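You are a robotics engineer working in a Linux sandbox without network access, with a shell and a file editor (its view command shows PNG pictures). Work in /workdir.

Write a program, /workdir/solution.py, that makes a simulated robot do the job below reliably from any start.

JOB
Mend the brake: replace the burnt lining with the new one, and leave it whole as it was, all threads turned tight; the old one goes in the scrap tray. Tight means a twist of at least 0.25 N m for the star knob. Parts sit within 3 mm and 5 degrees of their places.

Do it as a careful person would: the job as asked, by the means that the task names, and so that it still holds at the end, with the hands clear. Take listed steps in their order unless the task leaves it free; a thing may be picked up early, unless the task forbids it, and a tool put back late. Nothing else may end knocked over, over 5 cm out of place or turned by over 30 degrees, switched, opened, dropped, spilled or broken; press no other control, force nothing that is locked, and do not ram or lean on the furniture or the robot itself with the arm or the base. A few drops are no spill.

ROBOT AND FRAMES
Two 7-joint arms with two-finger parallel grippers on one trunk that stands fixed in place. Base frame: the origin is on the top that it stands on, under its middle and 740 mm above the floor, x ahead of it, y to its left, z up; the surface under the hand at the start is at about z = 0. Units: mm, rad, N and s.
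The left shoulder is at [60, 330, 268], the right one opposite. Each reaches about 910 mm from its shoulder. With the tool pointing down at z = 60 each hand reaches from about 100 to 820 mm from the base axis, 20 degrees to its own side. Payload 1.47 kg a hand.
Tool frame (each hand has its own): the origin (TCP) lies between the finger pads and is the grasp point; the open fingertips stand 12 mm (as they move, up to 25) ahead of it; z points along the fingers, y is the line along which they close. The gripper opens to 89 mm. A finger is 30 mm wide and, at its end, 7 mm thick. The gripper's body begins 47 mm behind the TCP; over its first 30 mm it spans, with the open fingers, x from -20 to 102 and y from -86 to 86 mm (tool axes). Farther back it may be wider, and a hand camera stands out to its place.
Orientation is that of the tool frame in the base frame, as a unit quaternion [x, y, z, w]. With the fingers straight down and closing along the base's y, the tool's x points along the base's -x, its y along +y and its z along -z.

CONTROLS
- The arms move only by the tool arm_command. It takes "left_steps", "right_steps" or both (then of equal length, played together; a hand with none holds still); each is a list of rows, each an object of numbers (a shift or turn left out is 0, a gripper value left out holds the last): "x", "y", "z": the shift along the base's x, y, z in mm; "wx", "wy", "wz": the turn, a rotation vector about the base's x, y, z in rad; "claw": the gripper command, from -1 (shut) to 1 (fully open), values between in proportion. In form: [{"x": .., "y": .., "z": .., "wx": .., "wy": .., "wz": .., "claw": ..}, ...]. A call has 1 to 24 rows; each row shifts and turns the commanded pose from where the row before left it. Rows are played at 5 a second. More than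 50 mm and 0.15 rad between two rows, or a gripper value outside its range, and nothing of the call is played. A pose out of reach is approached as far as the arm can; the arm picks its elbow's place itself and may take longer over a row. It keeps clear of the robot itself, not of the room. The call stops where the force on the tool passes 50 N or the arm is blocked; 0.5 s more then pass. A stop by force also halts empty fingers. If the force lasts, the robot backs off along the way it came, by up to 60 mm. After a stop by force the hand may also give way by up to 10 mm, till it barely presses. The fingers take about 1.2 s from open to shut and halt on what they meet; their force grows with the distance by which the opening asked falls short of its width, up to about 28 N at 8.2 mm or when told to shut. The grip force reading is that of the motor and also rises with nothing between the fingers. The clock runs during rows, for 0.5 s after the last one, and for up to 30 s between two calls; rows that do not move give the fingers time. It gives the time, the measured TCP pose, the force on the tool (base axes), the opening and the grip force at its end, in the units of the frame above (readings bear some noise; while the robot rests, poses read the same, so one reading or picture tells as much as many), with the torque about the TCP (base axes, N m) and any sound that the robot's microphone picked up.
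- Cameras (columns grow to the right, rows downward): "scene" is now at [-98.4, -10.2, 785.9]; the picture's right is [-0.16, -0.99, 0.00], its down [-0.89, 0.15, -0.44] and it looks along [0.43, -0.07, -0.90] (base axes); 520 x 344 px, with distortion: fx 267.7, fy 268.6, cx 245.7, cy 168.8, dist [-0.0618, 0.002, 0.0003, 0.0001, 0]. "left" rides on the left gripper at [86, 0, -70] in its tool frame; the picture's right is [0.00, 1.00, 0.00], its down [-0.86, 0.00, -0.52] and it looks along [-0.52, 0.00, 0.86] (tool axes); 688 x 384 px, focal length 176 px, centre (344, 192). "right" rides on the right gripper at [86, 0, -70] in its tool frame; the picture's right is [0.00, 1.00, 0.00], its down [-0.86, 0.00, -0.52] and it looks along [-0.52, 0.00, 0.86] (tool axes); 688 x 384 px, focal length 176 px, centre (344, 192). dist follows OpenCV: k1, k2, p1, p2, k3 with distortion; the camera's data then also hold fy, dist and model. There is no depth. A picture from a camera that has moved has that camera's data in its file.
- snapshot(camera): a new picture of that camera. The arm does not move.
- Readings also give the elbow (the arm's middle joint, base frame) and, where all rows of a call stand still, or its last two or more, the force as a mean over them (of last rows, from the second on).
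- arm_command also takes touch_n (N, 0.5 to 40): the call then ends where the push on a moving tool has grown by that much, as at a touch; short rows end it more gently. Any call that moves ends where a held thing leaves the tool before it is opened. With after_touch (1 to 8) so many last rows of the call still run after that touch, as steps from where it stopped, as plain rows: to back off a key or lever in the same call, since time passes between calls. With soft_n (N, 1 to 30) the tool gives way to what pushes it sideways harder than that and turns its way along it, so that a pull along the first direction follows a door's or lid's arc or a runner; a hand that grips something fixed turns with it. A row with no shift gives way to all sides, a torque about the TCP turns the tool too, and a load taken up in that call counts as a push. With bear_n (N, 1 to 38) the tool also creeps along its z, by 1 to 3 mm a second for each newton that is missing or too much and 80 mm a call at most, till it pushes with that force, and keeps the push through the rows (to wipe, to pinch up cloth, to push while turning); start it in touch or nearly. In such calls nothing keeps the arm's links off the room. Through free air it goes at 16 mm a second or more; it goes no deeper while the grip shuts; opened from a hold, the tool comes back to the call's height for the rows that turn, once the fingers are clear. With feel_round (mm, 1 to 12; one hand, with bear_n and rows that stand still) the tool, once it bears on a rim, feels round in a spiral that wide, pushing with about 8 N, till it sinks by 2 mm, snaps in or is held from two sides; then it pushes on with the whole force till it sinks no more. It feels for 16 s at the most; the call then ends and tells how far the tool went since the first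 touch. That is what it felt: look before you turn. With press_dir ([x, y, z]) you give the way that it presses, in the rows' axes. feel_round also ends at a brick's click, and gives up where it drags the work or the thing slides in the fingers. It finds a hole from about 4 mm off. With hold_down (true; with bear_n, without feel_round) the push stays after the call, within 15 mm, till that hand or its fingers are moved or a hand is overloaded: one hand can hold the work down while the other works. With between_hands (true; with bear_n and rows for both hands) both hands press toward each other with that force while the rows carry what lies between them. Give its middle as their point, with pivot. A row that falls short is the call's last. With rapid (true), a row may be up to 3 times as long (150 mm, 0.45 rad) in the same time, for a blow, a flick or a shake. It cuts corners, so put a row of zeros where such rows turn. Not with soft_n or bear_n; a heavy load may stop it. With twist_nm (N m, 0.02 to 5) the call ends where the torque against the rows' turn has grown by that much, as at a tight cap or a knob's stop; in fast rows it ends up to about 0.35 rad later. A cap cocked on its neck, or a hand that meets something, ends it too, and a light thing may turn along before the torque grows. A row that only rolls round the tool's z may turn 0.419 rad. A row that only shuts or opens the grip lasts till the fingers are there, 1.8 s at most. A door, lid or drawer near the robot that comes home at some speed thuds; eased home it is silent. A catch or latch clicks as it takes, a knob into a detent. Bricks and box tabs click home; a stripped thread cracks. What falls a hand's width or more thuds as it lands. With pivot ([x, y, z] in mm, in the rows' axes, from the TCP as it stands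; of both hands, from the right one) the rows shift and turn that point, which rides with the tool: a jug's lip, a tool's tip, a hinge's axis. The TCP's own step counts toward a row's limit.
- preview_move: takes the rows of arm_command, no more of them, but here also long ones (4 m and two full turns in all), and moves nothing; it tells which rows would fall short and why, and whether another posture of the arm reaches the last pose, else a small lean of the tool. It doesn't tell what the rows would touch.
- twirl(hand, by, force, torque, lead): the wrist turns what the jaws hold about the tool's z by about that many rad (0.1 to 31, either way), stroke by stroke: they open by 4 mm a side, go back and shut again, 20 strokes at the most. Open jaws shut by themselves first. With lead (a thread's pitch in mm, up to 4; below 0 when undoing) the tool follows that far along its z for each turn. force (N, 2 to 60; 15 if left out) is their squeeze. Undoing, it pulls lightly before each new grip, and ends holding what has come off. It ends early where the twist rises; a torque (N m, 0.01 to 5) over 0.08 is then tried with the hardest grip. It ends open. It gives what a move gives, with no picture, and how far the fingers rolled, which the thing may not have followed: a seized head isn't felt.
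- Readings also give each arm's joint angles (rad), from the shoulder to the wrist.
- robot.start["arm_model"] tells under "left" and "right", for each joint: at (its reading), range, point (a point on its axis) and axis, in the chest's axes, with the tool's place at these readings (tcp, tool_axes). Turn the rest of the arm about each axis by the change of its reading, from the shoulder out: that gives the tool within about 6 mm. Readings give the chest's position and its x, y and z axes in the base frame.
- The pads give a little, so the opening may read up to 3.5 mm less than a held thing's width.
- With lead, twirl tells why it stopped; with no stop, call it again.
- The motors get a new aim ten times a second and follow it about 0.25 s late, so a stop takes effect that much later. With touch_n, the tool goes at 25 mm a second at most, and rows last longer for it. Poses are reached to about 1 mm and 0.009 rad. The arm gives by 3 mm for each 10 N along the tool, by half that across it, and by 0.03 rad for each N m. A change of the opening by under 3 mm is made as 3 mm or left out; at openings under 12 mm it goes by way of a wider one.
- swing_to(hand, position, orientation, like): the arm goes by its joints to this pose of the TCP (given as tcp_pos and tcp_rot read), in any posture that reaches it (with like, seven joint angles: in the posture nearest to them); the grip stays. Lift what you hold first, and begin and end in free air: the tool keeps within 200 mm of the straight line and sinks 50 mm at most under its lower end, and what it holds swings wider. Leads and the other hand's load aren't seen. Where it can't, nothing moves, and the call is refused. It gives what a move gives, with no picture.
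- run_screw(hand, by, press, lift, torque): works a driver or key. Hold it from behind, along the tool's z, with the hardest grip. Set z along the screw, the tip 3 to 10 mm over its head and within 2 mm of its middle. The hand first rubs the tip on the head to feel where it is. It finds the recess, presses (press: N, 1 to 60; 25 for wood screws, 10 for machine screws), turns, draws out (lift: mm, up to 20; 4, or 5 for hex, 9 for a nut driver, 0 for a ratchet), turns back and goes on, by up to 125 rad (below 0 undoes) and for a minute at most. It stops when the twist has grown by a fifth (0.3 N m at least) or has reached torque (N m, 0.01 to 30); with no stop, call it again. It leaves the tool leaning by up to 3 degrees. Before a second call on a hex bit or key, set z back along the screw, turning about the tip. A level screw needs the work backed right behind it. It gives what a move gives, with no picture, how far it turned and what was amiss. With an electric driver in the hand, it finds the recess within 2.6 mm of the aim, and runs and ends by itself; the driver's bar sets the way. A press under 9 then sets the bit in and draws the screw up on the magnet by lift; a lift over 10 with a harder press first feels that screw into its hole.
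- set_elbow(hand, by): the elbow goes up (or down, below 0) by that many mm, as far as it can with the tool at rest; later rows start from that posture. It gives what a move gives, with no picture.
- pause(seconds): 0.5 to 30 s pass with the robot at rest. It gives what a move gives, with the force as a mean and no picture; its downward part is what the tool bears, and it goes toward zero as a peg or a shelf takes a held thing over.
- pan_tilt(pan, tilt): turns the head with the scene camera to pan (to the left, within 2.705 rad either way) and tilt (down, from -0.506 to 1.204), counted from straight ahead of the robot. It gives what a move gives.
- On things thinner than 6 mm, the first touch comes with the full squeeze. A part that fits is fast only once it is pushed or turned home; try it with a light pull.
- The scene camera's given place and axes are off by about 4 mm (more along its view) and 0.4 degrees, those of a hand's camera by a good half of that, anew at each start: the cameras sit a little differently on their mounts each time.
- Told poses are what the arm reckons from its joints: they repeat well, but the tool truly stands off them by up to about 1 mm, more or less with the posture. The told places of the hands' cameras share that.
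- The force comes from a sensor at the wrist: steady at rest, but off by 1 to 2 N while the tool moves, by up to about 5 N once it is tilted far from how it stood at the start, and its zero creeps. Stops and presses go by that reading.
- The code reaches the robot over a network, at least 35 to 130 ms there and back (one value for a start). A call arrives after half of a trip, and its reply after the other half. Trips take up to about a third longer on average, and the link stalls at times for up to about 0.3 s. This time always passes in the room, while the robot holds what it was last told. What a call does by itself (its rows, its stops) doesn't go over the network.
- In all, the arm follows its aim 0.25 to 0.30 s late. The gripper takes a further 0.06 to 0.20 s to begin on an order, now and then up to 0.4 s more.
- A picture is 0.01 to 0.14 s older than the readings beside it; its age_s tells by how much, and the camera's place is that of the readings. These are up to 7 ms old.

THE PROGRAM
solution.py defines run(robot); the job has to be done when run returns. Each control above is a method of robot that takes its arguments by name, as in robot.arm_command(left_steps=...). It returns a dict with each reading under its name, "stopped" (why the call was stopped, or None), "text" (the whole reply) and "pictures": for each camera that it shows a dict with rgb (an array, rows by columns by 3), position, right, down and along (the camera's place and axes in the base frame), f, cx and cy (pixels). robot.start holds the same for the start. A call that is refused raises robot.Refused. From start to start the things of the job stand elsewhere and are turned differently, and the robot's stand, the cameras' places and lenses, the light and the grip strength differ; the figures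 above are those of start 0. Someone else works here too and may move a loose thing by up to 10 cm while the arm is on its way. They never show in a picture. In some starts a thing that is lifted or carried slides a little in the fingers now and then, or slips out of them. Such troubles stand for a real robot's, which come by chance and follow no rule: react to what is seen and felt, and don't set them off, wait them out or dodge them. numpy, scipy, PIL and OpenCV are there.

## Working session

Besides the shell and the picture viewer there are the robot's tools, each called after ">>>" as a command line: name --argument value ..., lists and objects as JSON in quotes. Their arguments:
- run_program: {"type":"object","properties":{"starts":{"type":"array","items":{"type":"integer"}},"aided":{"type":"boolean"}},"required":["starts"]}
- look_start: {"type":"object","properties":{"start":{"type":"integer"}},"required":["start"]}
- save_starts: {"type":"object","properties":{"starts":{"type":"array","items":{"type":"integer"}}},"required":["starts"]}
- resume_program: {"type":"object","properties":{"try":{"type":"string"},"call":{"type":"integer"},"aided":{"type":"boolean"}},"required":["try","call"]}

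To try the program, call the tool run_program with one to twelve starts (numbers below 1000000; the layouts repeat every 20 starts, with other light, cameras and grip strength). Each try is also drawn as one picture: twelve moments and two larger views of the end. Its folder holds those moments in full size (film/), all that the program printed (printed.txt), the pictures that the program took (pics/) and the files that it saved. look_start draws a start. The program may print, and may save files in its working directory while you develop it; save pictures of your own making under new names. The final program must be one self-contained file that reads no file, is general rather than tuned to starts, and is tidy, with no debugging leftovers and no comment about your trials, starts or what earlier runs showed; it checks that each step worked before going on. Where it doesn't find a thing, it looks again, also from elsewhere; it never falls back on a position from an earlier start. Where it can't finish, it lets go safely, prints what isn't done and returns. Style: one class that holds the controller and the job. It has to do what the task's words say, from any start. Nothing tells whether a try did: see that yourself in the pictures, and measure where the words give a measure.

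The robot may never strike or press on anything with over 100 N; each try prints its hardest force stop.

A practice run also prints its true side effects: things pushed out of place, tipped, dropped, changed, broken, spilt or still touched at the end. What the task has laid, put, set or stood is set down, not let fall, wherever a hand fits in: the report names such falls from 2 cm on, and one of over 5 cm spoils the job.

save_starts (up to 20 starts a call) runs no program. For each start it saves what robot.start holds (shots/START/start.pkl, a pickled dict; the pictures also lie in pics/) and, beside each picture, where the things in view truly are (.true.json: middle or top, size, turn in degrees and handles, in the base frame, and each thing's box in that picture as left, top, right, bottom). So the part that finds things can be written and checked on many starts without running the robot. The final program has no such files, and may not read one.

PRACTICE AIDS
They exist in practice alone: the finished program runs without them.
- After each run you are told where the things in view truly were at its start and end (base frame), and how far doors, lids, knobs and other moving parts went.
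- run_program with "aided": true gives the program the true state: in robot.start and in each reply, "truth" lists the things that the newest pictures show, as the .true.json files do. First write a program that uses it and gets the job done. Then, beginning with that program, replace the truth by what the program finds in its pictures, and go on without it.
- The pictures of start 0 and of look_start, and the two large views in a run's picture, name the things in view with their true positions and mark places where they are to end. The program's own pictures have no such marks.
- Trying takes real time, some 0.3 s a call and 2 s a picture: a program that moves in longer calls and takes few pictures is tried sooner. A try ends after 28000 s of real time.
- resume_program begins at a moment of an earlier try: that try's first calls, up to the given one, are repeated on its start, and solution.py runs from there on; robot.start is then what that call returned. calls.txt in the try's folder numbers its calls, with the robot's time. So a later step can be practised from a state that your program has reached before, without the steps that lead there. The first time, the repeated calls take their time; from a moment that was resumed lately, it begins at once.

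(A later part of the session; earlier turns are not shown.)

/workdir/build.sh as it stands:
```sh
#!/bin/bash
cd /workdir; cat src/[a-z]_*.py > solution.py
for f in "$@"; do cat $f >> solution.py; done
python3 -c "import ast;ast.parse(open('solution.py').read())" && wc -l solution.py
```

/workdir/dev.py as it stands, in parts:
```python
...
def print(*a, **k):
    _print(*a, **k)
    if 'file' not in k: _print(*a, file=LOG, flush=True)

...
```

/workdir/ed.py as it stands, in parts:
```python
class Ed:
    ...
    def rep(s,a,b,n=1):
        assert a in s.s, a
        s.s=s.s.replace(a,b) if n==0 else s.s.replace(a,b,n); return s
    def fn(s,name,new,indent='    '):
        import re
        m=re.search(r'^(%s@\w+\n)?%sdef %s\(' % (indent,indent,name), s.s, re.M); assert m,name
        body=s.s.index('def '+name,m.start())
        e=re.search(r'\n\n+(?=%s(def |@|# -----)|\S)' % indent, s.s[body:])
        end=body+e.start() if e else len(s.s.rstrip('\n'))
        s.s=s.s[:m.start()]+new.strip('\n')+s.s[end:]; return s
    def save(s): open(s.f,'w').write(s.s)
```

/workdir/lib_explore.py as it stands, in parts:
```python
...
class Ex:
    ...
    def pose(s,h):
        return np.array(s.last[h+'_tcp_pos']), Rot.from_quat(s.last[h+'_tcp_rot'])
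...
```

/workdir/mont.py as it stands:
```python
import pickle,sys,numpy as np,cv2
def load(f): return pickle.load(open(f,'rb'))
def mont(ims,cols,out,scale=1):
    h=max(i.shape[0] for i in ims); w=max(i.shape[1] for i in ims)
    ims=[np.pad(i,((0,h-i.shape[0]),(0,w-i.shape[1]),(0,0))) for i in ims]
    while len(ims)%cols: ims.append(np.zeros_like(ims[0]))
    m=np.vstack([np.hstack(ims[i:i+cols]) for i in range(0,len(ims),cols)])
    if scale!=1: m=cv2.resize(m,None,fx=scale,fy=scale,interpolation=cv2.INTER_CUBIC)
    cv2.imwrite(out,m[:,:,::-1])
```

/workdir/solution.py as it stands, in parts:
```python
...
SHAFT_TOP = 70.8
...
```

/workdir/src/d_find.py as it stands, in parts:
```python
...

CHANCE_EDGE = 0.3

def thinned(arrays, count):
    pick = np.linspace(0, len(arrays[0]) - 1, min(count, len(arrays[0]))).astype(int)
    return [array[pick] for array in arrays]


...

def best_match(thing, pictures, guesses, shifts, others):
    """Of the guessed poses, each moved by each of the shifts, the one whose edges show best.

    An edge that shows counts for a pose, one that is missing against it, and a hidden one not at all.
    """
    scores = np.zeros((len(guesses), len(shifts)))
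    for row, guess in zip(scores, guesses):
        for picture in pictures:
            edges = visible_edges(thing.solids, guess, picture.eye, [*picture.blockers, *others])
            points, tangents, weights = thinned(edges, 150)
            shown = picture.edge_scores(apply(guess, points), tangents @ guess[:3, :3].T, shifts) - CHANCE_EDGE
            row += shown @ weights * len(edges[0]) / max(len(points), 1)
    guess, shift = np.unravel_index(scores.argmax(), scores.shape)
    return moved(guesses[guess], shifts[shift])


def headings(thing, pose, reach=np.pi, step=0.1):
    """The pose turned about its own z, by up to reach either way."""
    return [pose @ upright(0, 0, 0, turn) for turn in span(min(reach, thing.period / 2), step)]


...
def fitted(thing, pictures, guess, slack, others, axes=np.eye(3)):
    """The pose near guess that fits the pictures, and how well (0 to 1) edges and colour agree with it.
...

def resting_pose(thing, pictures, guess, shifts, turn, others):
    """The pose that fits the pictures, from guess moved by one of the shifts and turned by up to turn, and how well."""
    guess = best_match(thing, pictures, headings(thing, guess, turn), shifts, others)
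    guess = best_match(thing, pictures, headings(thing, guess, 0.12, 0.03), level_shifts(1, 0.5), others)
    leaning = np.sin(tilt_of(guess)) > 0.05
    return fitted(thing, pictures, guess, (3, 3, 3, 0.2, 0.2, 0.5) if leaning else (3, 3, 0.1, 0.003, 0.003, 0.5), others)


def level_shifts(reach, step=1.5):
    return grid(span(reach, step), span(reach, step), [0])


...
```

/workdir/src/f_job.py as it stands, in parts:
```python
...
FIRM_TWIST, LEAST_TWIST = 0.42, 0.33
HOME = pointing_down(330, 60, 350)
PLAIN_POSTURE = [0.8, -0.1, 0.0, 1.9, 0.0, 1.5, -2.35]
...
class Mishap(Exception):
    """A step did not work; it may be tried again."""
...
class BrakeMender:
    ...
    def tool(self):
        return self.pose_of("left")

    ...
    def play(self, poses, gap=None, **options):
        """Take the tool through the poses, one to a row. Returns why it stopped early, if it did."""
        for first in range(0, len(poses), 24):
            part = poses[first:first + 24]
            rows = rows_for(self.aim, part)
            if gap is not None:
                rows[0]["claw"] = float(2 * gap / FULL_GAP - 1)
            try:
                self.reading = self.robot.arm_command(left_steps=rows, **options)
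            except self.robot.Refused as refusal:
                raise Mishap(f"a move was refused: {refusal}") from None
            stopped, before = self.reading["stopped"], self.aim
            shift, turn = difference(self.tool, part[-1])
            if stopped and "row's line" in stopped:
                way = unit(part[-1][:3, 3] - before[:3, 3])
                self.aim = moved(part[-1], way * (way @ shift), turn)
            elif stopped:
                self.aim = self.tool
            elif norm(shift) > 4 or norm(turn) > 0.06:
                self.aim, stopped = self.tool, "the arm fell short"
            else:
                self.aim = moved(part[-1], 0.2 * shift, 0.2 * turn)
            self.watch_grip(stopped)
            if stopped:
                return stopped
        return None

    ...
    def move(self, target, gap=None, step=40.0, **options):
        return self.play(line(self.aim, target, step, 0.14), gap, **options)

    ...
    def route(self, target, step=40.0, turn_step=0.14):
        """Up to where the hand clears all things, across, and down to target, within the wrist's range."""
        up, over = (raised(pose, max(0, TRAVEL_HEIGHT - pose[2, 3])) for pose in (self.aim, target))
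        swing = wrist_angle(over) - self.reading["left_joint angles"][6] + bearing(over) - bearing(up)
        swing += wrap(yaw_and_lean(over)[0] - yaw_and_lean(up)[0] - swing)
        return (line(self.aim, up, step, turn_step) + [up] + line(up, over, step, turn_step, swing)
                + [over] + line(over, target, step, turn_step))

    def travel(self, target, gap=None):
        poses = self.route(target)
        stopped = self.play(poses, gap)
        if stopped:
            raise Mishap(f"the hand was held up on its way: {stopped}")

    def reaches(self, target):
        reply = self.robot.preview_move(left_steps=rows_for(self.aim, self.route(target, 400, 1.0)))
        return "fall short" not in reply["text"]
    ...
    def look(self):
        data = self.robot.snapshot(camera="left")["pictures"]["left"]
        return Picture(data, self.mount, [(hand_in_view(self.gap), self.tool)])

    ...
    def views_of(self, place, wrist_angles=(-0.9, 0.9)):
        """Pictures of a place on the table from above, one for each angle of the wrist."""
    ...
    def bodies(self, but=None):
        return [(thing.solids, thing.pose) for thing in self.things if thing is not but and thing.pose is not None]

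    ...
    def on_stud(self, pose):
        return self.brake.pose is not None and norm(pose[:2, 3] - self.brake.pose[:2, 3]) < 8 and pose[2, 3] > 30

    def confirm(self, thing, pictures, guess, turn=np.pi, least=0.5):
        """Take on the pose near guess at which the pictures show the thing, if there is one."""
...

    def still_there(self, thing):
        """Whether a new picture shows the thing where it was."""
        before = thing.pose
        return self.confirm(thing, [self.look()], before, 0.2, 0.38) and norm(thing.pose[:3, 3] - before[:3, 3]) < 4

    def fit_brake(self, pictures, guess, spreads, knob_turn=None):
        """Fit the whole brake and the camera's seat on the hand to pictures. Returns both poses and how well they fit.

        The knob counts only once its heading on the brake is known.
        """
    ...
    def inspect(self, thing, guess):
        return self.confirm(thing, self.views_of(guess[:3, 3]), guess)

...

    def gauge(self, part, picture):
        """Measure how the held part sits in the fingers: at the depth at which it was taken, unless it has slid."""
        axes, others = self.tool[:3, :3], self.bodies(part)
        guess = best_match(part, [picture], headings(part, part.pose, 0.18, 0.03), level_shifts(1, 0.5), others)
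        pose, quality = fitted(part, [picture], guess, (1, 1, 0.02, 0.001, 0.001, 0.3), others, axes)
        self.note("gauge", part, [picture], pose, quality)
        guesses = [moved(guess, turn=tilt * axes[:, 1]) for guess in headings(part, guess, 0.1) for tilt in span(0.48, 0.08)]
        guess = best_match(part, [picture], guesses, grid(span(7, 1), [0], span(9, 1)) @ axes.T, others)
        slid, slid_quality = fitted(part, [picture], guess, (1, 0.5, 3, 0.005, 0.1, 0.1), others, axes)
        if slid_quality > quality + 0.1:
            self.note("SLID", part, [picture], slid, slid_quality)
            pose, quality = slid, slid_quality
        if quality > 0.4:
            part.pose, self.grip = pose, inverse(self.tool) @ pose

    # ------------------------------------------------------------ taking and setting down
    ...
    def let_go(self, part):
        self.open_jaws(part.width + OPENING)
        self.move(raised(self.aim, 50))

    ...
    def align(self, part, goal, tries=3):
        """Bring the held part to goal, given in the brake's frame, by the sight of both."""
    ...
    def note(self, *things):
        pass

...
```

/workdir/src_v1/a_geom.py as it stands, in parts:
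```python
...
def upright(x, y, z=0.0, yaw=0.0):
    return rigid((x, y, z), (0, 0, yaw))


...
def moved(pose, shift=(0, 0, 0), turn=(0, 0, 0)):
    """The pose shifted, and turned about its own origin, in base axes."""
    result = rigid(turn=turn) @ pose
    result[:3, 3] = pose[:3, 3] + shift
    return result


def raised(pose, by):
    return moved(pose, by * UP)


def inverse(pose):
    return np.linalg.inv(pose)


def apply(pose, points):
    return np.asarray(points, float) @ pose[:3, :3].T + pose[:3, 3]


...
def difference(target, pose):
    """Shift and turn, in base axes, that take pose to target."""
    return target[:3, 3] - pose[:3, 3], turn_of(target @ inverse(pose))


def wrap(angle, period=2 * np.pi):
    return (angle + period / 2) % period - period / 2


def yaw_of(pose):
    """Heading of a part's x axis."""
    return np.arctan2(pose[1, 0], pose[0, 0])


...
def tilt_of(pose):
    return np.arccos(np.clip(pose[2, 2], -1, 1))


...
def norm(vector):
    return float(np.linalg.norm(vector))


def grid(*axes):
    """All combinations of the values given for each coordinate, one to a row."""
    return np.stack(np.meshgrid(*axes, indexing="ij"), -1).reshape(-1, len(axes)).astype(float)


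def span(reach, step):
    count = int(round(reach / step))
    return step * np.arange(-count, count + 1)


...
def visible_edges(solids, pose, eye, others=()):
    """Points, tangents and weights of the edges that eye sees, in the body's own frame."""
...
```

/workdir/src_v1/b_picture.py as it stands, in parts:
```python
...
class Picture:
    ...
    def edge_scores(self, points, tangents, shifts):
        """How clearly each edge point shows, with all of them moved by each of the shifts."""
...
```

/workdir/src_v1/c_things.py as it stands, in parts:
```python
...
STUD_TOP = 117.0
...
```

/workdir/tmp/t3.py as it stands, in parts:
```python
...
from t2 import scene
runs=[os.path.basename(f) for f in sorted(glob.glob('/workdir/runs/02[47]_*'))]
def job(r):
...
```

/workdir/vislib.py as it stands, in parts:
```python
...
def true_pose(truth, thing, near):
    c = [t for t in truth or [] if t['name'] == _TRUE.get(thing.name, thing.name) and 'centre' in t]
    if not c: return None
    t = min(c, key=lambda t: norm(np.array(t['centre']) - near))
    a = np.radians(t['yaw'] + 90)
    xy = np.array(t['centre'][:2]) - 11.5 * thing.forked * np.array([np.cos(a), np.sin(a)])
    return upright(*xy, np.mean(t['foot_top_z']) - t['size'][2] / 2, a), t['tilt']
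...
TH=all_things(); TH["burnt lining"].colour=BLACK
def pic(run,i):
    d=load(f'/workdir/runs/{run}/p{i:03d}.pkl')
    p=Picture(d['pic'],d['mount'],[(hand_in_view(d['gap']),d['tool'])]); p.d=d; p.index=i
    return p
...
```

```bash
cd /workdir && sed -n 380,730p src/f_job.py; cat dev.py show.sh ed.py
```

```text
    def grips(self, part, goal=None):
        """Tool poses that take the part across its rim, each with its cost."""
        options, low = [], part.band[0] + 1.8
        for pitch in (0, 0.35, -0.35, 0.52, -0.52, 0.65, 0.8):
            beyond = min(15 * np.cos(pitch), 3.3 / max(np.tan(abs(pitch)), 0.01))
            side = np.sign(pitch) or 1
            corner = rigid((15 * side, 0, -fingertip(part.width)))
            for twist in np.radians(np.arange(0, 360, 7.5)):
                if part.forked and abs(np.sin(twist)) > 0.52:
                    continue
                grip = upright(0, 0, 0, twist) @ pointing_down(beyond * side, 0, low, 0, pitch) @ corner
                cost = (pitch != 0) * (2 + 3 * abs(pitch))
                if part.period > 1:
                    cost += 0.4 * abs(np.sin(2 * twist))
                if part.forked and goal is not None:
                    cost += 0.4 * (np.cos(twist) > 0) + (pitch == 0) * min(strain(goal @ grip), 2)
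                options.append((cost, part.pose @ grip))
        return options

    def reach_for(self, part, options):
        """Bring the open fingers round the part, looking once more on the way."""
        expected, tool = part.pose, self.choose(options, part)
        self.travel(raised(tool, 50), part.width + OPENING)
        if not self.still_there(part):
            raise Mishap(f"the {part.name} is not where it was")
        shift, turn = difference(part.pose, expected)
        tool = moved(tool, shift * [1, 1, 0], turn * UP * (part.forked and not self.on_stud(expected)))
        self.move(raised(tool, 50))
        if self.feel_down(50) and self.tool[2, 3] > tool[2, 3] + 2:
            self.move(raised(tool, 50))
            raise Mishap(f"the fingers met something on the way to the {part.name}")

    def shut_on(self, part):
        self.play([self.aim], 0.0)
        if not -4 < self.gap - part.width < 2:
            self.let_go(part)
            raise Mishap(f"the fingers missed the {part.name}")
        self.held, self.grip = part, inverse(self.tool) @ part.pose

    def let_go(self, part):
        self.open_jaws(part.width + OPENING)
        self.move(raised(self.aim, 50))

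    def lift(self, part):
        """Draw the held part off the stud, or just off the table."""
        if self.move(raised(self.aim, (STUD_TOP + 8 - part.pose[2, 3]) if self.on_stud(part.pose) else 15), step=5, touch_n=15):
            self.let_go(part)
            raise Mishap(f"the {part.name} sticks")

    def take(self, part, goal=None):
        """Pick a part up; one that is to go to goal ends up held square."""
        if abs(self.reading["left_joint angles"][2]) > 1.3:
            self.unwind()
        if part is self.knob and self.on_stud(part.pose):
            self.unscrew()
        else:
            self.reach_for(part, self.grips(part, goal))
            self.shut_on(part)
        self.lift(part)

    def hold_at(self, pose):
        """The tool pose that puts the held part at pose."""
        return pose @ inverse(self.grip)

    def set_down(self, part, pose):
        """Lower the held part from just above until it stands at pose, and let go."""
        self.move(self.hold_at(raised(pose, 25)))
        self.feel_down(20) or self.feel_down(12, step=1.5, force=3)
        self.note("down", part, [], part.pose, 0)
        if part.pose[2, 3] > pose[2, 3] + 7:
            raise Mishap(f"something lies where the {part.name} was to go")
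        self.let_go(part)
        part.pose = upright(*part.pose[:2, 3], pose[2, 3], yaw_of(part.pose))

    def free_places(self, part):
        """Some free places on the table, each with a cost that is lowest near the brake and with room all round."""
        free = (Relief(self.clutter, self.bodies(part)).heights == 0).astype(np.uint8)
        places, room = Relief.places(), Relief.CELL * cv2.distanceTransform(free, cv2.DIST_L2, 5).ravel()
        reach = np.linalg.norm(places[:, :2] - SHOULDER, axis=1)
        cost = np.linalg.norm(places - self.brake.pose[:3, 3], axis=1) + 8 * np.maximum(0, 74 - room)
        cost += 8 * np.maximum(0, np.abs(reach - 410) - 140) + 4 * np.maximum(0, 200 - places[:, 0])
        for _ in range(5):
            place = places[cost.argmin()]
            yield cost.min() / 40, place
            cost[np.linalg.norm(places - place, axis=1) < 50] = np.inf

    def park(self, part):
        """Set the held part down on a free place."""
        tool = self.choose([(cost + 0.2 * abs(turn), self.hold_at(upright(*place, yaw_of(part.pose) + turn)))
                            for cost, place in self.free_places(part) for turn in span(np.pi, np.pi / 8)], part)
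        pose = tool @ self.grip
        self.travel(raised(tool, 45))
        self.gauge(part, self.look())
        self.set_down(part, pose)

    def scrap(self, part):
        """Set the held part down in the middle of the tray."""
        centred = upright(-11.5, 0, 4)
        for _ in range(3):
            tool = self.choose([(0, self.hold_at(self.tray.pose @ upright(0, 0, 0, turn) @ centred))
                                for turn in span(np.pi, np.pi / 8)], part)
            pose = tool @ self.grip
            self.travel(raised(tool, 65))
            if self.still_there(self.tray):
                self.gauge(part, self.look())
                return self.set_down(part, pose)
            self.search(self.tray, self.views_of(self.tray.pose[:3, 3]))
        raise Mishap("the scrap tray does not stay in one place")

    # ------------------------------------------------------------ building up

    def align(self, part, goal, tries=3):
        """Bring the held part to goal, given in the brake's frame, by the sight of both."""
        picture = self.look()
        self.gauge(part, picture)
        base, quality = fitted(self.brake, [picture], self.brake.pose, (0.3, 0.3, 0.05, 1e-4, 1e-4, 0.001),
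                               self.bodies(self.brake))
        self.note("base", self.brake, [picture], base, quality)
        target = base @ goal
        if part.period < 1:
            target = target @ upright(0, 0, 0, yaw_of(part.pose) - yaw_of(target))
        for _ in range(tries):
            shift, turn = difference(target, part.pose)
            if norm(shift[:2]) < 0.4 and abs(shift[2]) < 1.5 and norm(turn[:2]) < 0.015 and abs(turn[2]) < 0.01:
                break
            self.move(target @ inverse(part.pose) @ self.aim)
        self.note("aligned", part, [], part.pose, 0)

    def over_stud(self, part, turns):
        """Carry the held part to just above the stud, turned so that the hand has room down at the seat.

        Returns the part's heading on the brake.
        """
        tools = [self.hold_at(self.seat_of(part, turn)) for turn in turns]
        tool = self.choose([(0, raised(tool, max(0, STUD_TOP - 40 - tool[2, 3]))) for tool in tools], part)
        goal = upright(0, 0, STUD_TOP + 6, yaw_of(inverse(self.brake.pose) @ tool @ self.grip))
        self.travel(self.hold_at(raised(self.brake.pose @ goal, 8)))
        self.align(part, goal)
        return yaw_of(goal)

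    def thread_on(self, part):
        """Slide the held part down the stud to its seat, and let go."""
        heading = self.over_stud(part, np.arange(0, 6.28, part.period or 0.5))
        entry = SHAFT_TOP + 4 if part.seat < SHAFT_TOP else STUD_TOP + 4
        self.feel_down(part.pose[2, 3] - entry)
        for x, y in (0, 0), (0, 0), (-1.2, 0), (0, 1), (0, -1), (1.2, 0):
            if part.seat < SHAFT_TOP or x or y:
                self.align(part, upright(x - 0.4 * part.forked, y, entry, heading))
            left = min(part.pose[2, 3] - part.seat + 2, self.tool[2, 3] - (STUD_TOP - 44))
            self.feel_down(left, step=2, force=6)
            self.note("down", part, [], part.pose, 0)
            if part.pose[2, 3] < part.seat + 2.5 or self.tool[2, 3] < STUD_TOP - 42:
                return self.let_go(part)
            self.move(raised(self.aim, entry - part.pose[2, 3]), step=4)
        self.lift(part)
        raise Mishap(f"the {part.name} does not go down to its seat")

    # ------------------------------------------------------------ the knob

    @staticmethod
    def over_brake(brake, height, wrist):
        """The tool pose in line with the stud of a brake at that pose, with the wrist at that angle."""
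        return pointing_down(*brake[:2, 3], height, bearing(brake) + np.pi + wrist)

    def knob_grip(self, wrist):
        """The tool pose that takes the knob on the stud with the wrist at that angle."""
        height = self.knob.pose[2, 3] + self.knob.band[0] + fingertip(self.knob.width)
        return self.over_brake(self.brake.pose, height, wrist)

    def turn_knob(self, angle, step, **options):
        """Turn the held knob about its axis, following its thread. Returns why it stopped early, if it did."""
        axis = upright(*(self.aim @ self.grip)[:2, 3])
        square = norm(axis[:2, 3] - self.aim[:2, 3]) < 2.5 and tilt_of(self.aim) > np.pi - 0.1
        count = int(np.ceil(abs(angle) / (step if square else min(step, 0.14))))
        return self.play([axis @ upright(0, 0, turn * LEAD, turn) @ inverse(axis) @ self.aim
                          for turn in angle * np.arange(1, count + 1) / count], **options)

    def regrip_knob(self, wrist, height):
        """Let go of the knob, now at that height, roll the wrist back to that angle and take the knob again."""
        knob = self.knob
        knob.pose = upright(*self.brake.pose[:2, 3], np.clip(height, knob.seat, STUD_TOP), yaw_of(knob.pose))
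        self.open_jaws(knob.width + OPENING)
        if tilt_of(self.aim) < np.pi - 0.05:
            self.move(raised(self.aim, 50))
            raise Mishap("the star knob sat askew in the fingers")
        self.play(line(self.aim, moved(self.aim, turn=(wrist - wrist_angle(self.aim)) * UP), 40, 0.38,
                       wrist - wrist_angle(self.aim)))
        self.settle(self.knob_grip(wrist))
        self.shut_on(knob)

    def pulls_off(self):
        """Whether the held knob follows a light pull; if not, the hand is back where it was."""
        before = self.aim
        if not self.move(raised(before, 6), step=1, touch_n=5):
            return True
        self.move(before)
        return False

    def unscrew(self):
        self.tight = False
        self.reach_for(self.knob, [(0, self.knob_grip(-STROKE / 2))])
        self.shut_on(self.knob)
        for height in self.knob.pose[2, 3] + LEAD * STROKE * np.arange(1, 15):
            self.turn_knob(STROKE, 0.38)
            if self.pulls_off():
                return
            self.regrip_knob(-STROKE / 2, height)
        raise Hopeless("the star knob does not come off")

    def tighten(self):
        """Turn the held knob on in small steps until it is tight. Returns whether it got so.

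        The grip shudders under a twist, so the second highest reading counts.
        """
        twists = [0.0, 0.0]
        while len(twists) < 30 and sorted(twists)[-2] < FIRM_TWIST:
            self.turn_knob(-0.04, 0.04)
            twists.append(self.reading["left_wrist_torque"][2])
        self.note(f"twists {twists}", self.knob, [], None, 0)
        return sorted(twists)[-2] > LEAST_TWIST

    def screw_on(self, knob):
        self.over_stud(knob, [yaw_of(self.knob_grip(STROKE / 2) @ self.grip) - yaw_of(self.brake.pose)])
        self.feel_down(14, step=1, force=4)
        self.note("on stud", knob, [], knob.pose, 0)
        height = STUD_TOP - 2
        for _ in range(14):
            wrist = wrist_angle(self.aim)
            stiff = self.turn_knob(-STROKE / 2 - wrist, 0.25, twist_nm=0.1)
            height -= LEAD * (wrist - wrist_angle(self.aim))
            self.note(f"stroke {height:.1f}", knob, [], knob.pose, 0)
            self.regrip_knob(STROKE / 2, height)
            if stiff and self.tighten():
                self.tight = True
                return self.let_go(knob)
        self.let_go(knob)
        raise Mishap("the star knob does not get tight")

    # ------------------------------------------------------------ the job

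    def note(self, *things):
        pass

    def is_parked(self, part):
        return part.pose[2, 3] < 3 and tilt_of(part.pose) < 0.1

    def is_scrapped(self, part):
        points = apply(inverse(self.tray.pose) @ part.pose, [[0, 0, 0], [45, 0, 0]])
        return np.abs(points[:, :2]).max() < 62 and points[:, 2].max() < 8

    def is_seated(self, part):
        shift, turn = difference(part.pose, self.seat_of(part))
        return norm(shift) < 3 and (not part.forked or norm(turn) < 0.2)

    def is_tight(self, part):
        return self.tight and self.is_seated(part)

    def recover(self, part):
        """After a mishap, free the hand and see where everything is."""
        for _ in range(4):
            try:
                self.take_stock(part)
                if not self.held:
                    return
                self.park(part)
            except Mishap as mishap:
                print(f"Trying again: {mishap}.")
                self.unwind()
        raise Hopeless(f"the {part.name} is out of hand")

    def bring(self, part, deliver, arrived):
        """Take a part and deliver it, starting afresh after a mishap, until it is seen to have arrived."""
        goal = self.seat_of(part) if deliver in (self.thread_on, self.screw_on) else None
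        for _ in range(8):
            try:
                self.take(part, goal)
                if goal is not None and tilt_of(self.grip) < 2.9:
                    self.park(part)
                else:
                    deliver(part)
                if not self.confirm(part, [self.look()], part.pose, 0.2):
                    raise Mishap(f"the {part.name} is not where it was put")
            except Mishap as mishap:
                print(f"Trying again: {mishap}.")
                self.recover(part)
            if arrived(part):
                return
        raise Hopeless(f"the {part.name} could not be put in its place")

    def clear_right_hand(self):
        start = self.pose_of("right")
        rows = rows_for(start, line(start, pointing_down(260, -540, 380), 40, 0.14))
        self.reading = self.robot.arm_command(right_steps=rows)

    def steps(self):
        """The job as a list of (what to do, part, how to deliver it, how to tell that it has arrived)."""
        above = [part for part in self.stack if part.seat > self.burnt.seat]
        return [*((f"take off the {part.name}", part, self.park, self.is_parked) for part in reversed(above)),
                ("put the burnt lining in the scrap tray", self.burnt, self.scrap, self.is_scrapped),
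                *((f"put on the {part.name}", part, self.thread_on, self.is_seated) for part in (self.new, *above[:-1])),
                ("screw the star knob on tight", self.knob, self.screw_on, self.is_tight)]

    def get_ready(self):
        self.clear_right_hand()
        for _ in range(3):
            try:
                self.unwind()
                return self.survey()
            except Mishap as mishap:
                print(f"Trying again: {mishap}.")
        raise Hopeless("the table could not be looked over")

    def withdraw(self):
        """Set down what the hand may still hold, and take the hand clear."""
        if self.held and self.on_stud(self.held.pose):
            self.let_go(self.held)
        if self.held:
            try:
                self.park(self.held)
            except Mishap:
                if self.held:
                    self.feel_down(self.held.pose[2, 3] + 5)
                    self.let_go(self.held)
        self.move(raised(self.aim, max(0, HOME[2, 3] - self.aim[2, 3])))

    def mend(self):
        undone = ["replace the burnt lining"]
        try:
            self.get_ready()
            steps = self.steps()
            undone = [step[0] for step in steps]
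            for _, *step in steps:
                self.bring(*step)
                del undone[0]
            print("The brake is mended.")
        except (Hopeless, Mishap, self.robot.Refused) as trouble:
            print(f"Giving up: {trouble}. Not done: {'; '.join(undone)}.")
        try:
            self.withdraw()
        except Mishap as mishap:
            print(f"The hand could not be taken clear: {mishap}.")


def run(robot):
    BrakeMender(robot).mend()


# ================================================================ development only
import pickle, traceback, time
np.set_printoptions(suppress=True, precision=2, linewidth=200)
TRUE = {"upper lining": "lining", "lower lining": "lining", "new lining": "lining"}

def true_pose(truth, thing, near):
    c = [t for t in truth or [] if t['name'] == TRUE.get(thing.name, thing.name) and 'centre' in t]
    if not c: return None
    t = min(c, key=lambda t: norm(np.array(t['centre']) - near))
    a = np.radians(t['yaw'] + 90)
    xy = np.array(t['centre'][:2]) - 11.5 * thing.forked * np.array([np.cos(a), np.sin(a)])
    return upright(*xy, np.mean(t['foot_top_z']) - t['size'][2] / 2, a), t['tilt']

LOG = open('log.txt', 'w')
_print = print
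def print(*a, **k):
    _print(*a, **k)
    if 'file' not in k: _print(*a, file=LOG, flush=True)

class Dev(BrakeMender):
    count = 0
    truth = None
    SAVE = True
    def look(self):
        reply = self.robot.snapshot(camera="left")
        self.truth = reply.get('truth')
        p = Picture(reply["pictures"]["left"], self.mount, [(hand_in_view(self.gap), self.tool)])
        Dev.count += 1
        p.index = Dev.count
        if self.SAVE:
            pickle.dump(dict(pic=reply["pictures"]["left"], truth=self.truth, mount=self.mount, gap=self.gap, tool=self.tool,
                             held=self.held and self.held.name, grip=self.grip, clock=self.reading['clock'], poses={t.name: t.pose for t in self.things}), open(f'p{Dev.count:03d}.pkl', 'wb'))
        return p
    def log(self, *a):
        print(f"{self.reading['clock']:6.1f}", *a, file=LOG, flush=True)
    def note(self, what, thing, pictures, pose, quality):
        if what == 'sighting' and quality < 0.35: return
        text = f"  {what} {thing.name} {[p.index for p in pictures]} q={quality:.2f} s={100 * getattr(fitted, 'size', 0):.1f}"
        if pose is not None:
            text += f" {np.round(pose[:3, 3], 1)} yaw {np.degrees(yaw_of(pose)):.1f} tilt {np.degrees(tilt_of(pose)):.1f}"
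            t = true_pose(self.truth if pictures else self.reading.get('truth'), thing, pose[:3, 3])
            if t: text += f" | err {np.round(pose[:3, 3] - t[0][:3, 3], 1)} {np.degrees(wrap(yaw_of(pose) - yaw_of(t[0]), thing.period or 1e-9)):.1f} tilt {t[1]}"
        if not pictures and pose is not None:
            text += f" F {self.reading['left_wrist_force']} T {self.reading['left_wrist_torque']}"
        self.log(text)
    def play(self, poses, gap=None, **options):
        stopped = super().play(poses, gap, **options)
        if stopped: self.log('    stop:', stopped[11:18] + stopped[30:60], self.tool[:3, 3], 'F', self.reading['left_wrist_force'], 'T', self.reading['left_wrist_torque'])
        if 'sound' in self.reading['text']: self.log('    SOUND', [l for l in self.reading['text'].split('\n') if 'sound' in l])
        return stopped
    def choose(self, options, part):
        tool = super().choose(options, part)
        yaw, lean = yaw_and_lean(tool)
        self.log(f"  choose {part.name} {tool[:3, 3]} yaw {np.degrees(yaw):.0f} lean {np.degrees(norm(lean)):.0f} wrist {wrist_angle(tool):.2f} j {np.round(self.reading['left_joint angles'][:3], 1)}")
        return tool

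def traced(name):
    def method(self, *a, **k):
        self.log(name.upper(), *[x.name for x in a if isinstance(x, Thing)])
        return getattr(BrakeMender, name)(self, *a, **k)
    return method
for name in ('search', 'take', 'park', 'scrap', 'thread_on', 'screw_on', 'unwind', 'take_stock'):
    if hasattr(BrakeMender, name): setattr(Dev, name, traced(name))

def run(robot):
    d = Dev(robot); t0 = time.process_time()
    try:
        d.mend()
    except Exception:
        print(traceback.format_exc())
    cv2.imwrite('clutter.png', (Relief(d.clutter, d.bodies()).widened[0] * 2).clip(0, 255).astype(np.uint8)[::-1, ::-1])
    print('mount', d.mount[:3, 3], np.degrees(turn_of(d.mount)), 'pictures', Dev.count, 'cpu', round(time.process_time() - t0))
#!/bin/bash
grep -v "choose\|stop: row" runs/$1*/log.txt | sed 's/ *\] q=0.00 s=[-0-9.]*//; s/  */ /g; s/ tilt 0$//; s/ yaw//; s/ tilt 0.0//' | cut -c1-150
class Ed:
    def __init__(s,f): s.f=f; s.s=open(f).read()
    def rep(s,a,b,n=1):
        assert a in s.s, a
        s.s=s.s.replace(a,b) if n==0 else s.s.replace(a,b,n); return s
    def fn(s,name,new,indent='    '):
        import re
        m=re.search(r'^(%s@\w+\n)?%sdef %s\(' % (indent,indent,name), s.s, re.M); assert m,name
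        body=s.s.index('def '+name,m.start())
        e=re.search(r'\n\n+(?=%s(def |@|# -----)|\S)' % indent, s.s[body:])
        end=body+e.start() if e else len(s.s.rstrip('\n'))
        s.s=s.s[:m.start()]+new.strip('\n')+s.s[end:]; return s
    def save(s): open(s.f,'w').write(s.s)
```

```bash
cd /workdir && cat vislib.py; echo ------; cat tmp/t2.py | head -40; echo ------; cat tmp/t4.py; ls runs | tail -30; ./show.sh 027_start18 | grep -n "THREAD_ON new" -A 22
```

```text
import glob,pickle
_src=''.join(open(f).read() for f in sorted(glob.glob('/workdir/src/[a-e]_*.py')))
exec(_src)
from mont import mont,load
np.set_printoptions(suppress=True,precision=2,linewidth=160)
def overlay(pic,bodies,scale=5,pad=12,crop=None,others=()):
    px=[pic.outline(s,T,[b for b in bodies if b[0] is not s or b[1] is not T]+list(others)) for s,T in bodies]
    allp=np.concatenate([p[1] for p in px])
    if crop is None:
        if not len(allp): return np.zeros((10,10,3),np.uint8)
        a=np.maximum(allp.min(0)-pad,0).astype(int); b=(allp.max(0)+pad).astype(int)
    else: a,b=np.array(crop[0]),np.array(crop[1])
    im=np.clip(pic.rgb[a[1]:b[1],a[0]:b[0]]*min(2.0,110/np.median(pic.rgb)),0,255).astype(np.uint8)
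    im=cv2.resize(im,None,fx=scale,fy=scale,interpolation=cv2.INTER_CUBIC)
    for p in px:
        for q,w in zip(p[1],p[3]):
            c=((q-a+0.5)*scale-0.5)
            cv2.circle(im,tuple(np.rint(c*16).astype(int)),12,(0,255,0) if w>0.35 else (255,0,255),-1,cv2.LINE_AA,4)
    return im[::-1,::-1]
import os,re
_TRUE={"upper lining": "lining", "new lining": "lining"}
def true_pose(truth, thing, near):
    c = [t for t in truth or [] if t['name'] == _TRUE.get(thing.name, thing.name) and 'centre' in t]
    if not c: return None
    t = min(c, key=lambda t: norm(np.array(t['centre']) - near))
    a = np.radians(t['yaw'] + 90)
    xy = np.array(t['centre'][:2]) - 11.5 * thing.forked * np.array([np.cos(a), np.sin(a)])
    return upright(*xy, np.mean(t['foot_top_z']) - t['size'][2] / 2, a), t['tilt']
def all_things():
    return {t.name:t for t in [brake_base(),scrap_tray(),star_knob(),spring_plate(),brake_disc(),lining("upper lining", 64), lining("burnt lining", 40),lining("new lining", 40)]}
TH=all_things(); TH["burnt lining"].colour=BLACK
def pic(run,i):
    d=load(f'/workdir/runs/{run}/p{i:03d}.pkl')
    p=Picture(d['pic'],d['mount'],[(hand_in_view(d['gap']),d['tool'])]); p.d=d; p.index=i
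    return p
def others_of(p,name): return [(TH[n].solids,T) for n,T in p.d['poses'].items() if n!=name and T is not None]
def crop(p,point,half=60,scale=4,gain=None):
    c=p.project(np.asarray(point,float)).astype(int); a=np.maximum(c-half,0)
    im=np.clip(p.rgb[a[1]:a[1]+2*half,a[0]:a[0]+2*half]*(gain or min(2.0,110/np.median(p.rgb))),0,255).astype(np.uint8)
    return cv2.resize(im,None,fx=scale,fy=scale,interpolation=cv2.INTER_CUBIC)[::-1,::-1],(a,a+2*half)
------
import sys,collections
sys.path.insert(0,'/workdir')
from vislib import *
runs=[os.path.basename(f) for f in sorted(glob.glob('/workdir/runs/02[457]_*'))]
NAME={'lining':'new lining'}
def scene(p):
    out=[]
    for t in p.d['truth']:
        n=NAME.get(t['name'],t['name'])
        if n in TH and 'centre' in t: out.append((TH[n],true_pose([t],TH[n],np.zeros(3))[0],t['tilt']))
    return out
def job(r):
    res=[]
    k=[t for t in pic(r,1).d['truth'] if t['name']=='star knob'][0]['centre']
    for f in sorted(glob.glob(f'/workdir/runs/{r}/p*.pkl')):
        p=pic(r,int(f[-7:-4])); sc=scene(p)+[(TH['brake'],upright(*k[:2]),0)]
        bodies=[(t.solids,T) for t,T,_ in sc]
        for t,T,tilt in sc:
            if tilt>3 or norm(T[:3,3]-p.eye)>420: continue
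            f=apply(T,t.face); f=f[p.sees(f,bodies)]
            if len(f)>=10: res.append((t.name,r,p.index,p.coloured(t.colour,f).mean(),np.median(p.sample(p.tints,p.project(f)),axis=0),norm(T[:3,3]-p.eye)))
    return res
if __name__=='__main__':
    from multiprocessing import Pool
    with Pool(2) as P: res=sum(P.map(job,runs),[])
    for n in TH:
        a=[x for x in res if x[0]==n]
        if not a: continue
        s=np.array([x[3] for x in a]); m=np.array([x[4] for x in a])
        print(n,len(a),'share<0.5:',(s<0.5).sum(),'min',m.min(0),'p2',np.percentile(m,2,axis=0),'p98',np.percentile(m,98,axis=0),'max',m.max(0),TH[n].colour)
        print('   ',[(x[1][4:],x[2],round(x[3],2),x[4].round(2).tolist()) for x in sorted(a,key=lambda x:x[3])[:4] if x[3]<0.5])
------
import pickle,numpy as np
res=pickle.load(open('/workdir/tmp/head.pkl','rb')); print(len(res))
for c in (None,0.15,0.2,0.25,0.3,0.35,0.4):
    bad=[];mar=[]
    for n,r,i,z,rows,vis in res:
        s=rows[:,0]/(1+rows[:,1])*100 if c is None else rows[:,0]-c*rows[:,1]
        m=s[29:34].max()-np.r_[s[:28],s[35:]].max(); mar.append(m)
        if m<0: bad.append((n[:3],r[9:],i,int(z),round(float(vis),1),round(float(m),1)))
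    print(c,len(bad),np.percentile(mar,[2,5,10,50]).round(1),bad[:12])
021_start4
022_start4
023_start0
024_start0
024_start1
024_start2
024_start3
025_start20
025_start21
025_start22
025_start23
025_start24
025_start25
025_start26
025_start27
025_start28
025_start29
025_start30
025_start31
026_start3
027_start10
027_start12
027_start14
027_start15
027_start17
027_start18
027_start19
027_start2
027_start5
027_start8
55: 357.2 THREAD_ON new lining
56- 360.8 gauge new lining [35] q=0.84 s=-0.2 [311. 150.6 131.6] 0.1 tilt 0.3 | err [ 0.5 -0.4 0.1] 0.1
57- 360.8 base brake [35] q=0.66 s=-0.0 [310.6 149.9 0. ] -0.2
58- 364.0 aligned new lining [ [310.2 150.2 123.1] 0.1 tilt 0.3 | err [0.7 0.2 0.1] 0.1 tilt 0 F [-1.1, 0.1, -0.5] T [-0.02, -0.16, 0.02]
59- 367.2 gauge new lining [36] q=0.75 s=-0.2 [311.5 149.5 74.8] 7.5 tilt 0.3 | err [ 1. -0.5 -0.2] 7.5
60- 367.2 base brake [36] q=0.67 s=0.0 [310.8 149.9 0. ] -0.2
61- 370.5 aligned new lining [ [310. 150. 74.9] -0.2 tilt 0.2 | err [ 1.4 -0.6 -0.1] 7.8 tilt 0 F [-0.5, 0.1, -0.6] T [-0.03, -0.09, 0.01]
62- 373.3 down new lining [ [310.8 149.7 58.3] -0.2 tilt 0.4 | err [ 2.2 0.1 -3.7] 7.8 tilt 15 F [0.3, -0.3, 0.1] T [-0.07, -0.14, 0.01]
63- 375.0 gauge new lining [37] q=0.46 s=0.0 [311.5 150.5 75.3] -5.7 tilt 0.4 | err [ 2.9 -0.1 -3.7] 2.3 tilt 15
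64- 375.0 SLID new lining [37] q=0.66 s=0.0 [311.6 150.6 75.3] 0.4 tilt 16.3 | err [ 2.9 -0. -3.7] 8.4 tilt 15
65- 375.0 base brake [37] q=0.58 s=-0.0 [310.8 149.9 0. ] -0.2
66- 378.6 aligned new lining [ [310.4 149.3 75. ] -0.4 tilt 0.2 | err [ 0.7 0.7 -0.5] 7.6 tilt 1 F [-0.6, 0.3, -0.5] T [-0.06, -0.09, 0.03]
67- 380.5 down new lining [ [310.9 149.1 67.5] 0.0 tilt 0.5 | err [ 0.3 0.7 -1. ] 7.0 tilt 2 F [-1.2, 0.3, 0.5] T [-0.03, -0.15, 0.01]
68- 381.6 gauge new lining [38] q=0.66 s=-0.1 [311.4 148.7 75.1] -7.1 tilt 0.4 | err [ 0.8 -0.7 -0.9] -0.1 tilt 2
69- 381.6 SLID new lining [38] q=0.84 s=0.0 [311.7 148.7 75.1] -7.3 tilt 3.3 | err [ 1.1 -0.7 -0.9] -0.3 tilt 2
70- 381.6 base brake [38] q=0.64 s=0.0 [310.7 149.8 -0. ] -0.2
71- 384.9 aligned new lining [ [309.2 150.3 75.1] -0.1 tilt 0.4 | err [ 1.7 0.3 -0.9] -0.1 tilt 2 F [-0.7, 0.5, -0.7] T [-0.08, -0.09, 0.03]
72- 388.3 down new lining [ [310.4 149.9 49.5] -0.2 tilt 0.4 | err [ 1.9 -0.1 -0.5] -0.2 tilt 1 F [2.8, 1.1, 0.4] T [-0.03, -0.13, 0.02]
73- 390.6 confirm new lining [39] q=0.86 s=-0.1 [309.2 149.7 40.5] 0.5 | err [-0.3 -0.3 0.5] 0.5
74- 390.6 TAKE brake disc
75- 398.4 confirm brake disc [40] q=0.91 s=-0.1 [412.4 32.1 0. ] -21.6 | err [0.4 0.1 0. ] -0.6
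76- 405.8 THREAD_ON brake disc
77- 408.8 gauge brake disc [41] q=0.90 s=-0.2 [310.5 149.8 131.3] -0.7 tilt 0.2 | err [ 0.5 -0.2 -0.2] -0.7
```

```bash
cd /workdir && python3 - <<'E'
from ed import Ed
e=Ed('src/d_find.py')
e.rep("CHANCE_EDGE = 0.3","CHANCE_EDGE = 0.2")
e.fn('best_match','''
def best_match(thing, pictures, guesses, shifts, others, doubts=0.0):
    """Of the guessed poses, each moved by each of the shifts, the one whose edges show best.

    An edge that shows counts for a pose, one that is missing against it, and a hidden one not at all.
    doubts: how much counts against each guess from the outset.
    """
    scores = np.zeros((len(guesses), len(shifts))) - np.reshape(doubts, (-1, 1))
    for row, guess in zip(scores, guesses):
        for picture in pictures:
            edges = visible_edges(thing.solids, guess, picture.eye, [*picture.blockers, *others])
            points, tangents, weights = thinned(edges, 150)
            shown = picture.edge_scores(apply(guess, points), tangents @ guess[:3, :3].T, shifts) - CHANCE_EDGE
            row += shown @ weights * len(edges[0]) / max(len(points), 1)
    guess, shift = np.unravel_index(scores.argmax(), scores.shape)
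    return moved(guesses[guess], shifts[shift])
''','')
e.fn('resting_pose','''
def resting_pose(thing, pictures, guess, shifts, turn, others):
    """The pose that fits the pictures, from guess moved by one of the shifts and likely turned by less than turn."""
    guesses = headings(thing, guess)
    doubts = [6.0 * (norm(difference(pose, guess)[1]) > turn + 0.01) for pose in guesses]
    guess = best_match(thing, pictures, guesses, shifts, others, doubts)
    guess = best_match(thing, pictures, headings(thing, guess, 0.12, 0.03), level_shifts(1, 0.5), others)
    leaning = np.sin(tilt_of(guess)) > 0.05
    return fitted(thing, pictures, guess, (3, 3, 3, 0.2, 0.2, 0.5) if leaning else (3, 3, 0.1, 0.003, 0.003, 0.5), others)
''','')
e.save()
E
cat > tmp/t5.py <<'E'
# offline gauge test: heading scores of held parts
import sys,collections
sys.path.insert(0,'/workdir')
from vislib import *
runs=[os.path.basename(f) for f in sorted(glob.glob('/workdir/runs/02[47]_*'))]
def job(r):
    res=[]
    for f in sorted(glob.glob(f'/workdir/runs/{r}/p*.pkl')):
        p=pic(r,int(f[-7:-4]))
        n=p.d['held']
        if not n or not p.d['truth'] or n not in TH: continue
        part=TH[n]; pose=p.d['tool']@p.d['grip']
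        if part.period<1: continue
        t=true_pose(p.d['truth'],part,pose[:3,3])
        if t is None or t[1]>3 or norm(t[0][:3,3]-pose[:3,3])>4: continue
        others=[(TH[k].solids,T) for k,T in p.d['poses'].items() if k!=n and T is not None and k in TH]
        turns=span(0.18,0.03); rows=[]
        for tu in turns:
            g=pose@upright(0,0,0,tu)
            edges = visible_edges(part.solids, g, p.eye, [*p.blockers, *others])
            points, tangents, weights = thinned(edges, 150)
            shown = p.edge_scores(apply(g, points), tangents @ g[:3, :3].T, level_shifts(1,0.5)) - CHANCE_EDGE
            rows.append((shown @ weights * len(edges[0]) / max(len(points), 1)).max())
        rows=np.array(rows)
        prior=np.degrees(wrap(yaw_of(pose)-yaw_of(t[0]),part.period))
        g=best_match(part,[p],headings(part,pose,0.18,0.03),level_shifts(1,0.5),others)
        T,q=fitted(part,[p],g,(1, 1, 0.02, 0.001, 0.001, 0.3), others, p.d['tool'][:3,:3])
        T2,q2=fitted(part,[p],pose,(1, 1, 0.02, 0.001, 0.001, 0.3), others, p.d['tool'][:3,:3])
        err=lambda T:np.degrees(wrap(yaw_of(T)-yaw_of(t[0]),part.period))
        res.append((n,r,p.index,int(pose[2,3]),prior,err(g),err(T),q,err(T2),q2,rows-rows.max()))
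    return res
if __name__=='__main__':
    from multiprocessing import Pool
    with Pool(2) as P: res=sum(P.map(job,runs),[])
    print(len(res))
    for n in TH:
        a=[x for x in res if x[0]==n]
        if a: print(n,len(a),'rms prior/bm/fit/fit0',[round(float(np.sqrt(np.mean([x[i]**2 for x in a]))),2) for i in (4,5,6,8)])
    for x in res:
        if max(abs(x[6]),abs(x[8]),abs(x[4]))>1.6: print(x[0][:6],x[1][4:],x[2],x[3],*[round(float(v),2) for v in x[4:10]],x[10].round(0).astype(int).tolist())
E
time python3 tmp/t5.py
```

```text
142
brake disc 49 rms prior/bm/fit/fit0 [1.42, 1.77, 1.07, 1.31]
upper lining 37 rms prior/bm/fit/fit0 [0.51, 0.67, 0.45, 0.48]
burnt lining 24 rms prior/bm/fit/fit0 [0.89, 0.65, 0.39, 0.31]
new lining 32 rms prior/bm/fit/fit0 [35.24, 36.55, 36.37, 35.48]
brake  start3 26 44 2.04 -1.39 0.6 0.86 0.59 0.86 [-7, -6, -4, -3, 0, -3, -2, -2, -5, -5, -9, -11, -11]
brake  start3 40 131 -2.99 0.44 0.33 0.82 0.34 0.82 [-9, -10, -7, -6, -5, -3, -1, -1, 0, -1, -1, -3, -3]
brake  start12 23 44 -1.88 -1.88 0.6 0.54 0.43 0.53 [-9, -8, -7, -5, -3, -2, 0, -3, -2, -3, -4, -7, -7]
burnt  start12 26 69 -2.46 -0.74 -0.74 0.68 -0.38 0.69 [-22, -21, -21, -19, -21, -20, -4, 0, -4, -10, -21, -17, -18]
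burnt  start12 27 69 -2.46 -0.74 -0.66 0.66 -0.16 0.68 [-21, -20, -20, -20, -20, -19, -5, 0, -5, -8, -21, -17, -19]
brake  start12 37 130 4.15 5.87 2.97 0.62 5.56 0.49 [-3, -2, 0, -4, -2, -1, -2, 0, -2, -1, -3, -3, -5]
new li start14 32 45 1.15 2.87 3.36 0.74 2.22 0.71 [-6, -10, -8, -7, -11, -6, -2, 0, -7, -15, -12, -11, -7]
new li start14 36 73 0.42 2.14 2.77 0.61 0.25 0.63 [-9, -5, -4, -3, -3, -3, -1, 0, -4, -6, -1, -4, -9]
brake  start14 41 74 0.48 -1.24 -1.84 0.81 -1.69 0.8 [-6, -4, -6, -2, -4, 0, -4, -2, -4, -5, -6, -8, -11]
brake  start15 39 131 0.2 -1.52 1.66 0.93 1.72 0.94 [-9, -7, -5, -4, -2, 0, 0, -1, -1, -3, -4, -6, -6]
brake  start15 40 75 1.41 -0.31 1.49 0.82 1.86 0.81 [-5, -3, -4, -2, -2, 0, -1, -2, -1, -1, -3, -4, -7]
brake  start15 41 74 2.06 0.34 2.09 0.75 2.22 0.75 [-6, -6, -5, -4, -1, 0, -1, -3, -4, -5, -7, -8, -8]
brake  start15 42 74 2.09 -3.07 1.5 0.83 2.14 0.78 [-6, -5, -4, 0, -1, 0, -1, -1, -3, -4, -5, -7, -8]
brake  start15 43 74 2.08 0.36 2.61 0.79 2.49 0.8 [-6, -6, -5, -3, -3, 0, -2, -4, -5, -6, -3, -6, -7]
brake  start15 44 74 2.26 -1.18 1.37 0.83 1.71 0.8 [-3, -3, -2, -2, 0, -1, -1, 0, -2, -3, -3, -9, -10]
brake  start15 45 74 2.15 2.15 1.35 0.75 1.42 0.76 [-3, -3, -2, -1, -1, -1, 0, -2, -2, -3, -5, -6, -9]
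brake  start17 23 45 -2.64 0.8 -0.33 0.97 -0.38 0.97 [-11, -11, -8, -6, -6, -4, -2, -3, 0, -3, -4, -6, -9]
new li start18 36 74 0.12 6.99 7.5 0.75 0.23 0.8 [-9, -8, -10, -9, -6, -2, -3, -4, -8, -5, 0, -5, -8]
new li start18 38 75 7.02 0.15 -0.07 0.66 7.47 0.47 [-15, -3, 0, -11, -15, -12, -9, -8, -10, -6, -15, -15, -13]
new li start19 38 130 140.92 142.64 141.41 0.64 141.31 0.64 [-4, -2, -4, -10, -14, -10, -1, 0, -5, -9, -12, -9, -6]
new li start19 39 74 140.84 149.44 149.18 0.62 142.3 0.62 [-6, -3, -3, -4, -6, -3, 0, -8, -6, -8, -4, 0, -2]
brake  start2 28 45 -2.51 0.93 -1.58 0.83 -2.41 0.83 [-10, -9, -5, -4, -3, -3, -2, -2, 0, 0, -1, -1, -3]
brake  start2 42 130 -1.65 0.07 -1.08 0.93 -1.22 0.92 [-6, -5, -3, -2, 0, -3, -1, 0, -2, -2, -2, -3, -5]
brake  start2 43 74 -1.54 -3.26 -2.2 0.68 -1.85 0.67 [-6, -4, -3, -2, -2, 0, 0, 0, 0, -1, -1, -3, -4]
brake  start8 23 45 -2.28 -4.0 0.7 0.8 0.83 0.81 [-9, -7, -6, -4, -2, 0, -3, -1, -1, -1, -3, -5, -6]
real	0m18.771s
user	0m34.393s
sys	0m1.554s
```

```bash
cd /workdir && python3 - <<'E'
from ed import Ed
e=Ed('src/f_job.py')
e.fn('gauge','''
    def gauge(self, part, picture):
        """Measure how the held part sits in the fingers: about as it was taken, unless it has clearly turned or slid."""
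        axes, others = self.tool[:3, :3], self.bodies(part)
        turned = best_match(part, [picture], headings(part, part.pose, 0.18, 0.03), level_shifts(1, 0.5), others)
        tilted = [moved(pose, turn=tilt * axes[:, 1]) for pose in (part.pose, turned) for tilt in span(0.48, 0.08)]
        slid = best_match(part, [picture], tilted, grid(span(7, 1), [0], span(9, 1)) @ axes.T, others)
        firm, loose = (1, 1, 0.02, 0.001, 0.001, 0.3), (1, 0.5, 3, 0.005, 0.1, 0.1)
        fits = [(doubt, *fitted(part, [picture], guess, slack, others, axes))
                for doubt, guess, slack in ((0, part.pose, firm), (0.02, turned, firm), (0.12, slid, loose))]
        doubt, pose, quality = max(fits, key=lambda fit: fit[2] - fit[0])
        self.note("gauge" if doubt < 0.1 else "SLID", part, [picture], pose, quality)
        if quality > 0.4:
            part.pose, self.grip = pose, inverse(self.tool) @ pose
''')
e.fn('still_there','''
    def still_there(self, thing):
        """Whether a new picture shows the thing where it was."""
        before = thing.pose
        if not self.confirm(thing, [self.look()], before, 0.2, 0.38):
            return False
        shift, turn = difference(thing.pose, before)
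        return norm(shift) < 4 and (norm(turn) < 0.25 or not thing.forked)
''')
e.rep('''        return self.confirm(thing, self.views_of(guess[:3, 3]), guess)''','''        return self.confirm(thing, self.views_of(guess[:3, 3]), guess, least=0.55)''')
e.rep('''self.aim, stopped = self.tool, "the arm fell short"''','''self.aim, stopped = self.tool, FELL_SHORT''')
e.rep('''HOME = pointing_down''','''FELL_SHORT = "the arm fell short"
HOME = pointing_down''')
e.fn('travel','''
    def travel(self, target, gap=None):
        stopped = self.play(self.route(target), gap)
        if stopped == FELL_SHORT:
            stopped = self.play(self.route(target), gap)
        if stopped:
            raise Mishap(f"the hand was held up on its way: {stopped}")
''')
e.fn('lift','''
    def lift(self, part):
        """Draw the held part off the stud, or just off the table."""
        height = STUD_TOP + 8 - part.pose[2, 3] if self.on_stud(part.pose) else 15
        if self.move(raised(self.aim, height), step=5, touch_n=15) not in (None, FELL_SHORT):
            self.let_go(part)
            part.pose = None
            raise Mishap(f"the {part.name} sticks")
''')
e.rep('''        for x, y in (0, 0), (0, 0), (-1.2, 0), (0, 1), (0, -1), (1.2, 0):
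            if part.seat < SHAFT_TOP or x or y:
                self.align(part, upright(x - 0.4 * part.forked, y, entry, heading))
''','''        for x, y, turn in PROBES:
            if part.seat < SHAFT_TOP or x or y:
                self.align(part, upright(x - 0.4 * part.forked, y, entry, heading + turn * (0.5 if part.forked else 1)))
''')
e.rep('''FELL_SHORT = "the''','''PROBES = (0, 0, 0), (0, 0, 0), (0, 0, 0.045), (0, 0, -0.045), (-1.2, 0, 0), (0, 1, 0), (0, -1, 0), (1.2, 0, 0)
FELL_SHORT = "the''')
e.save()
E
grep -n "row's line" -r runs/027_start18/calls.txt | head -3; head -30 runs/027_start18/calls.txt; ./build.sh dev.py
```

```text
1 3.6 s arm_command
2 4.5 s arm_command
3 11.0 s swing_to
4 11.1 s preview_move
5 13.4 s arm_command
6 13.5 s snapshot
7 13.6 s preview_move
8 16.1 s arm_command
9 16.2 s snapshot
10 16.4 s preview_move
11 19.8 s arm_command
12 19.9 s snapshot
13 39.6 s preview_move
14 42.6 s arm_command
15 42.7 s snapshot
16 42.9 s preview_move
17 46.1 s arm_command
18 46.2 s snapshot
19 46.4 s preview_move
20 49.6 s arm_command
21 49.7 s snapshot
22 49.9 s preview_move
23 53.1 s arm_command
24 53.2 s snapshot
25 53.4 s preview_move
26 56.6 s arm_command
27 56.8 s snapshot
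28 64.5 s preview_move
29 68.8 s arm_command
30 68.9 s snapshot
1442 solution.py
```

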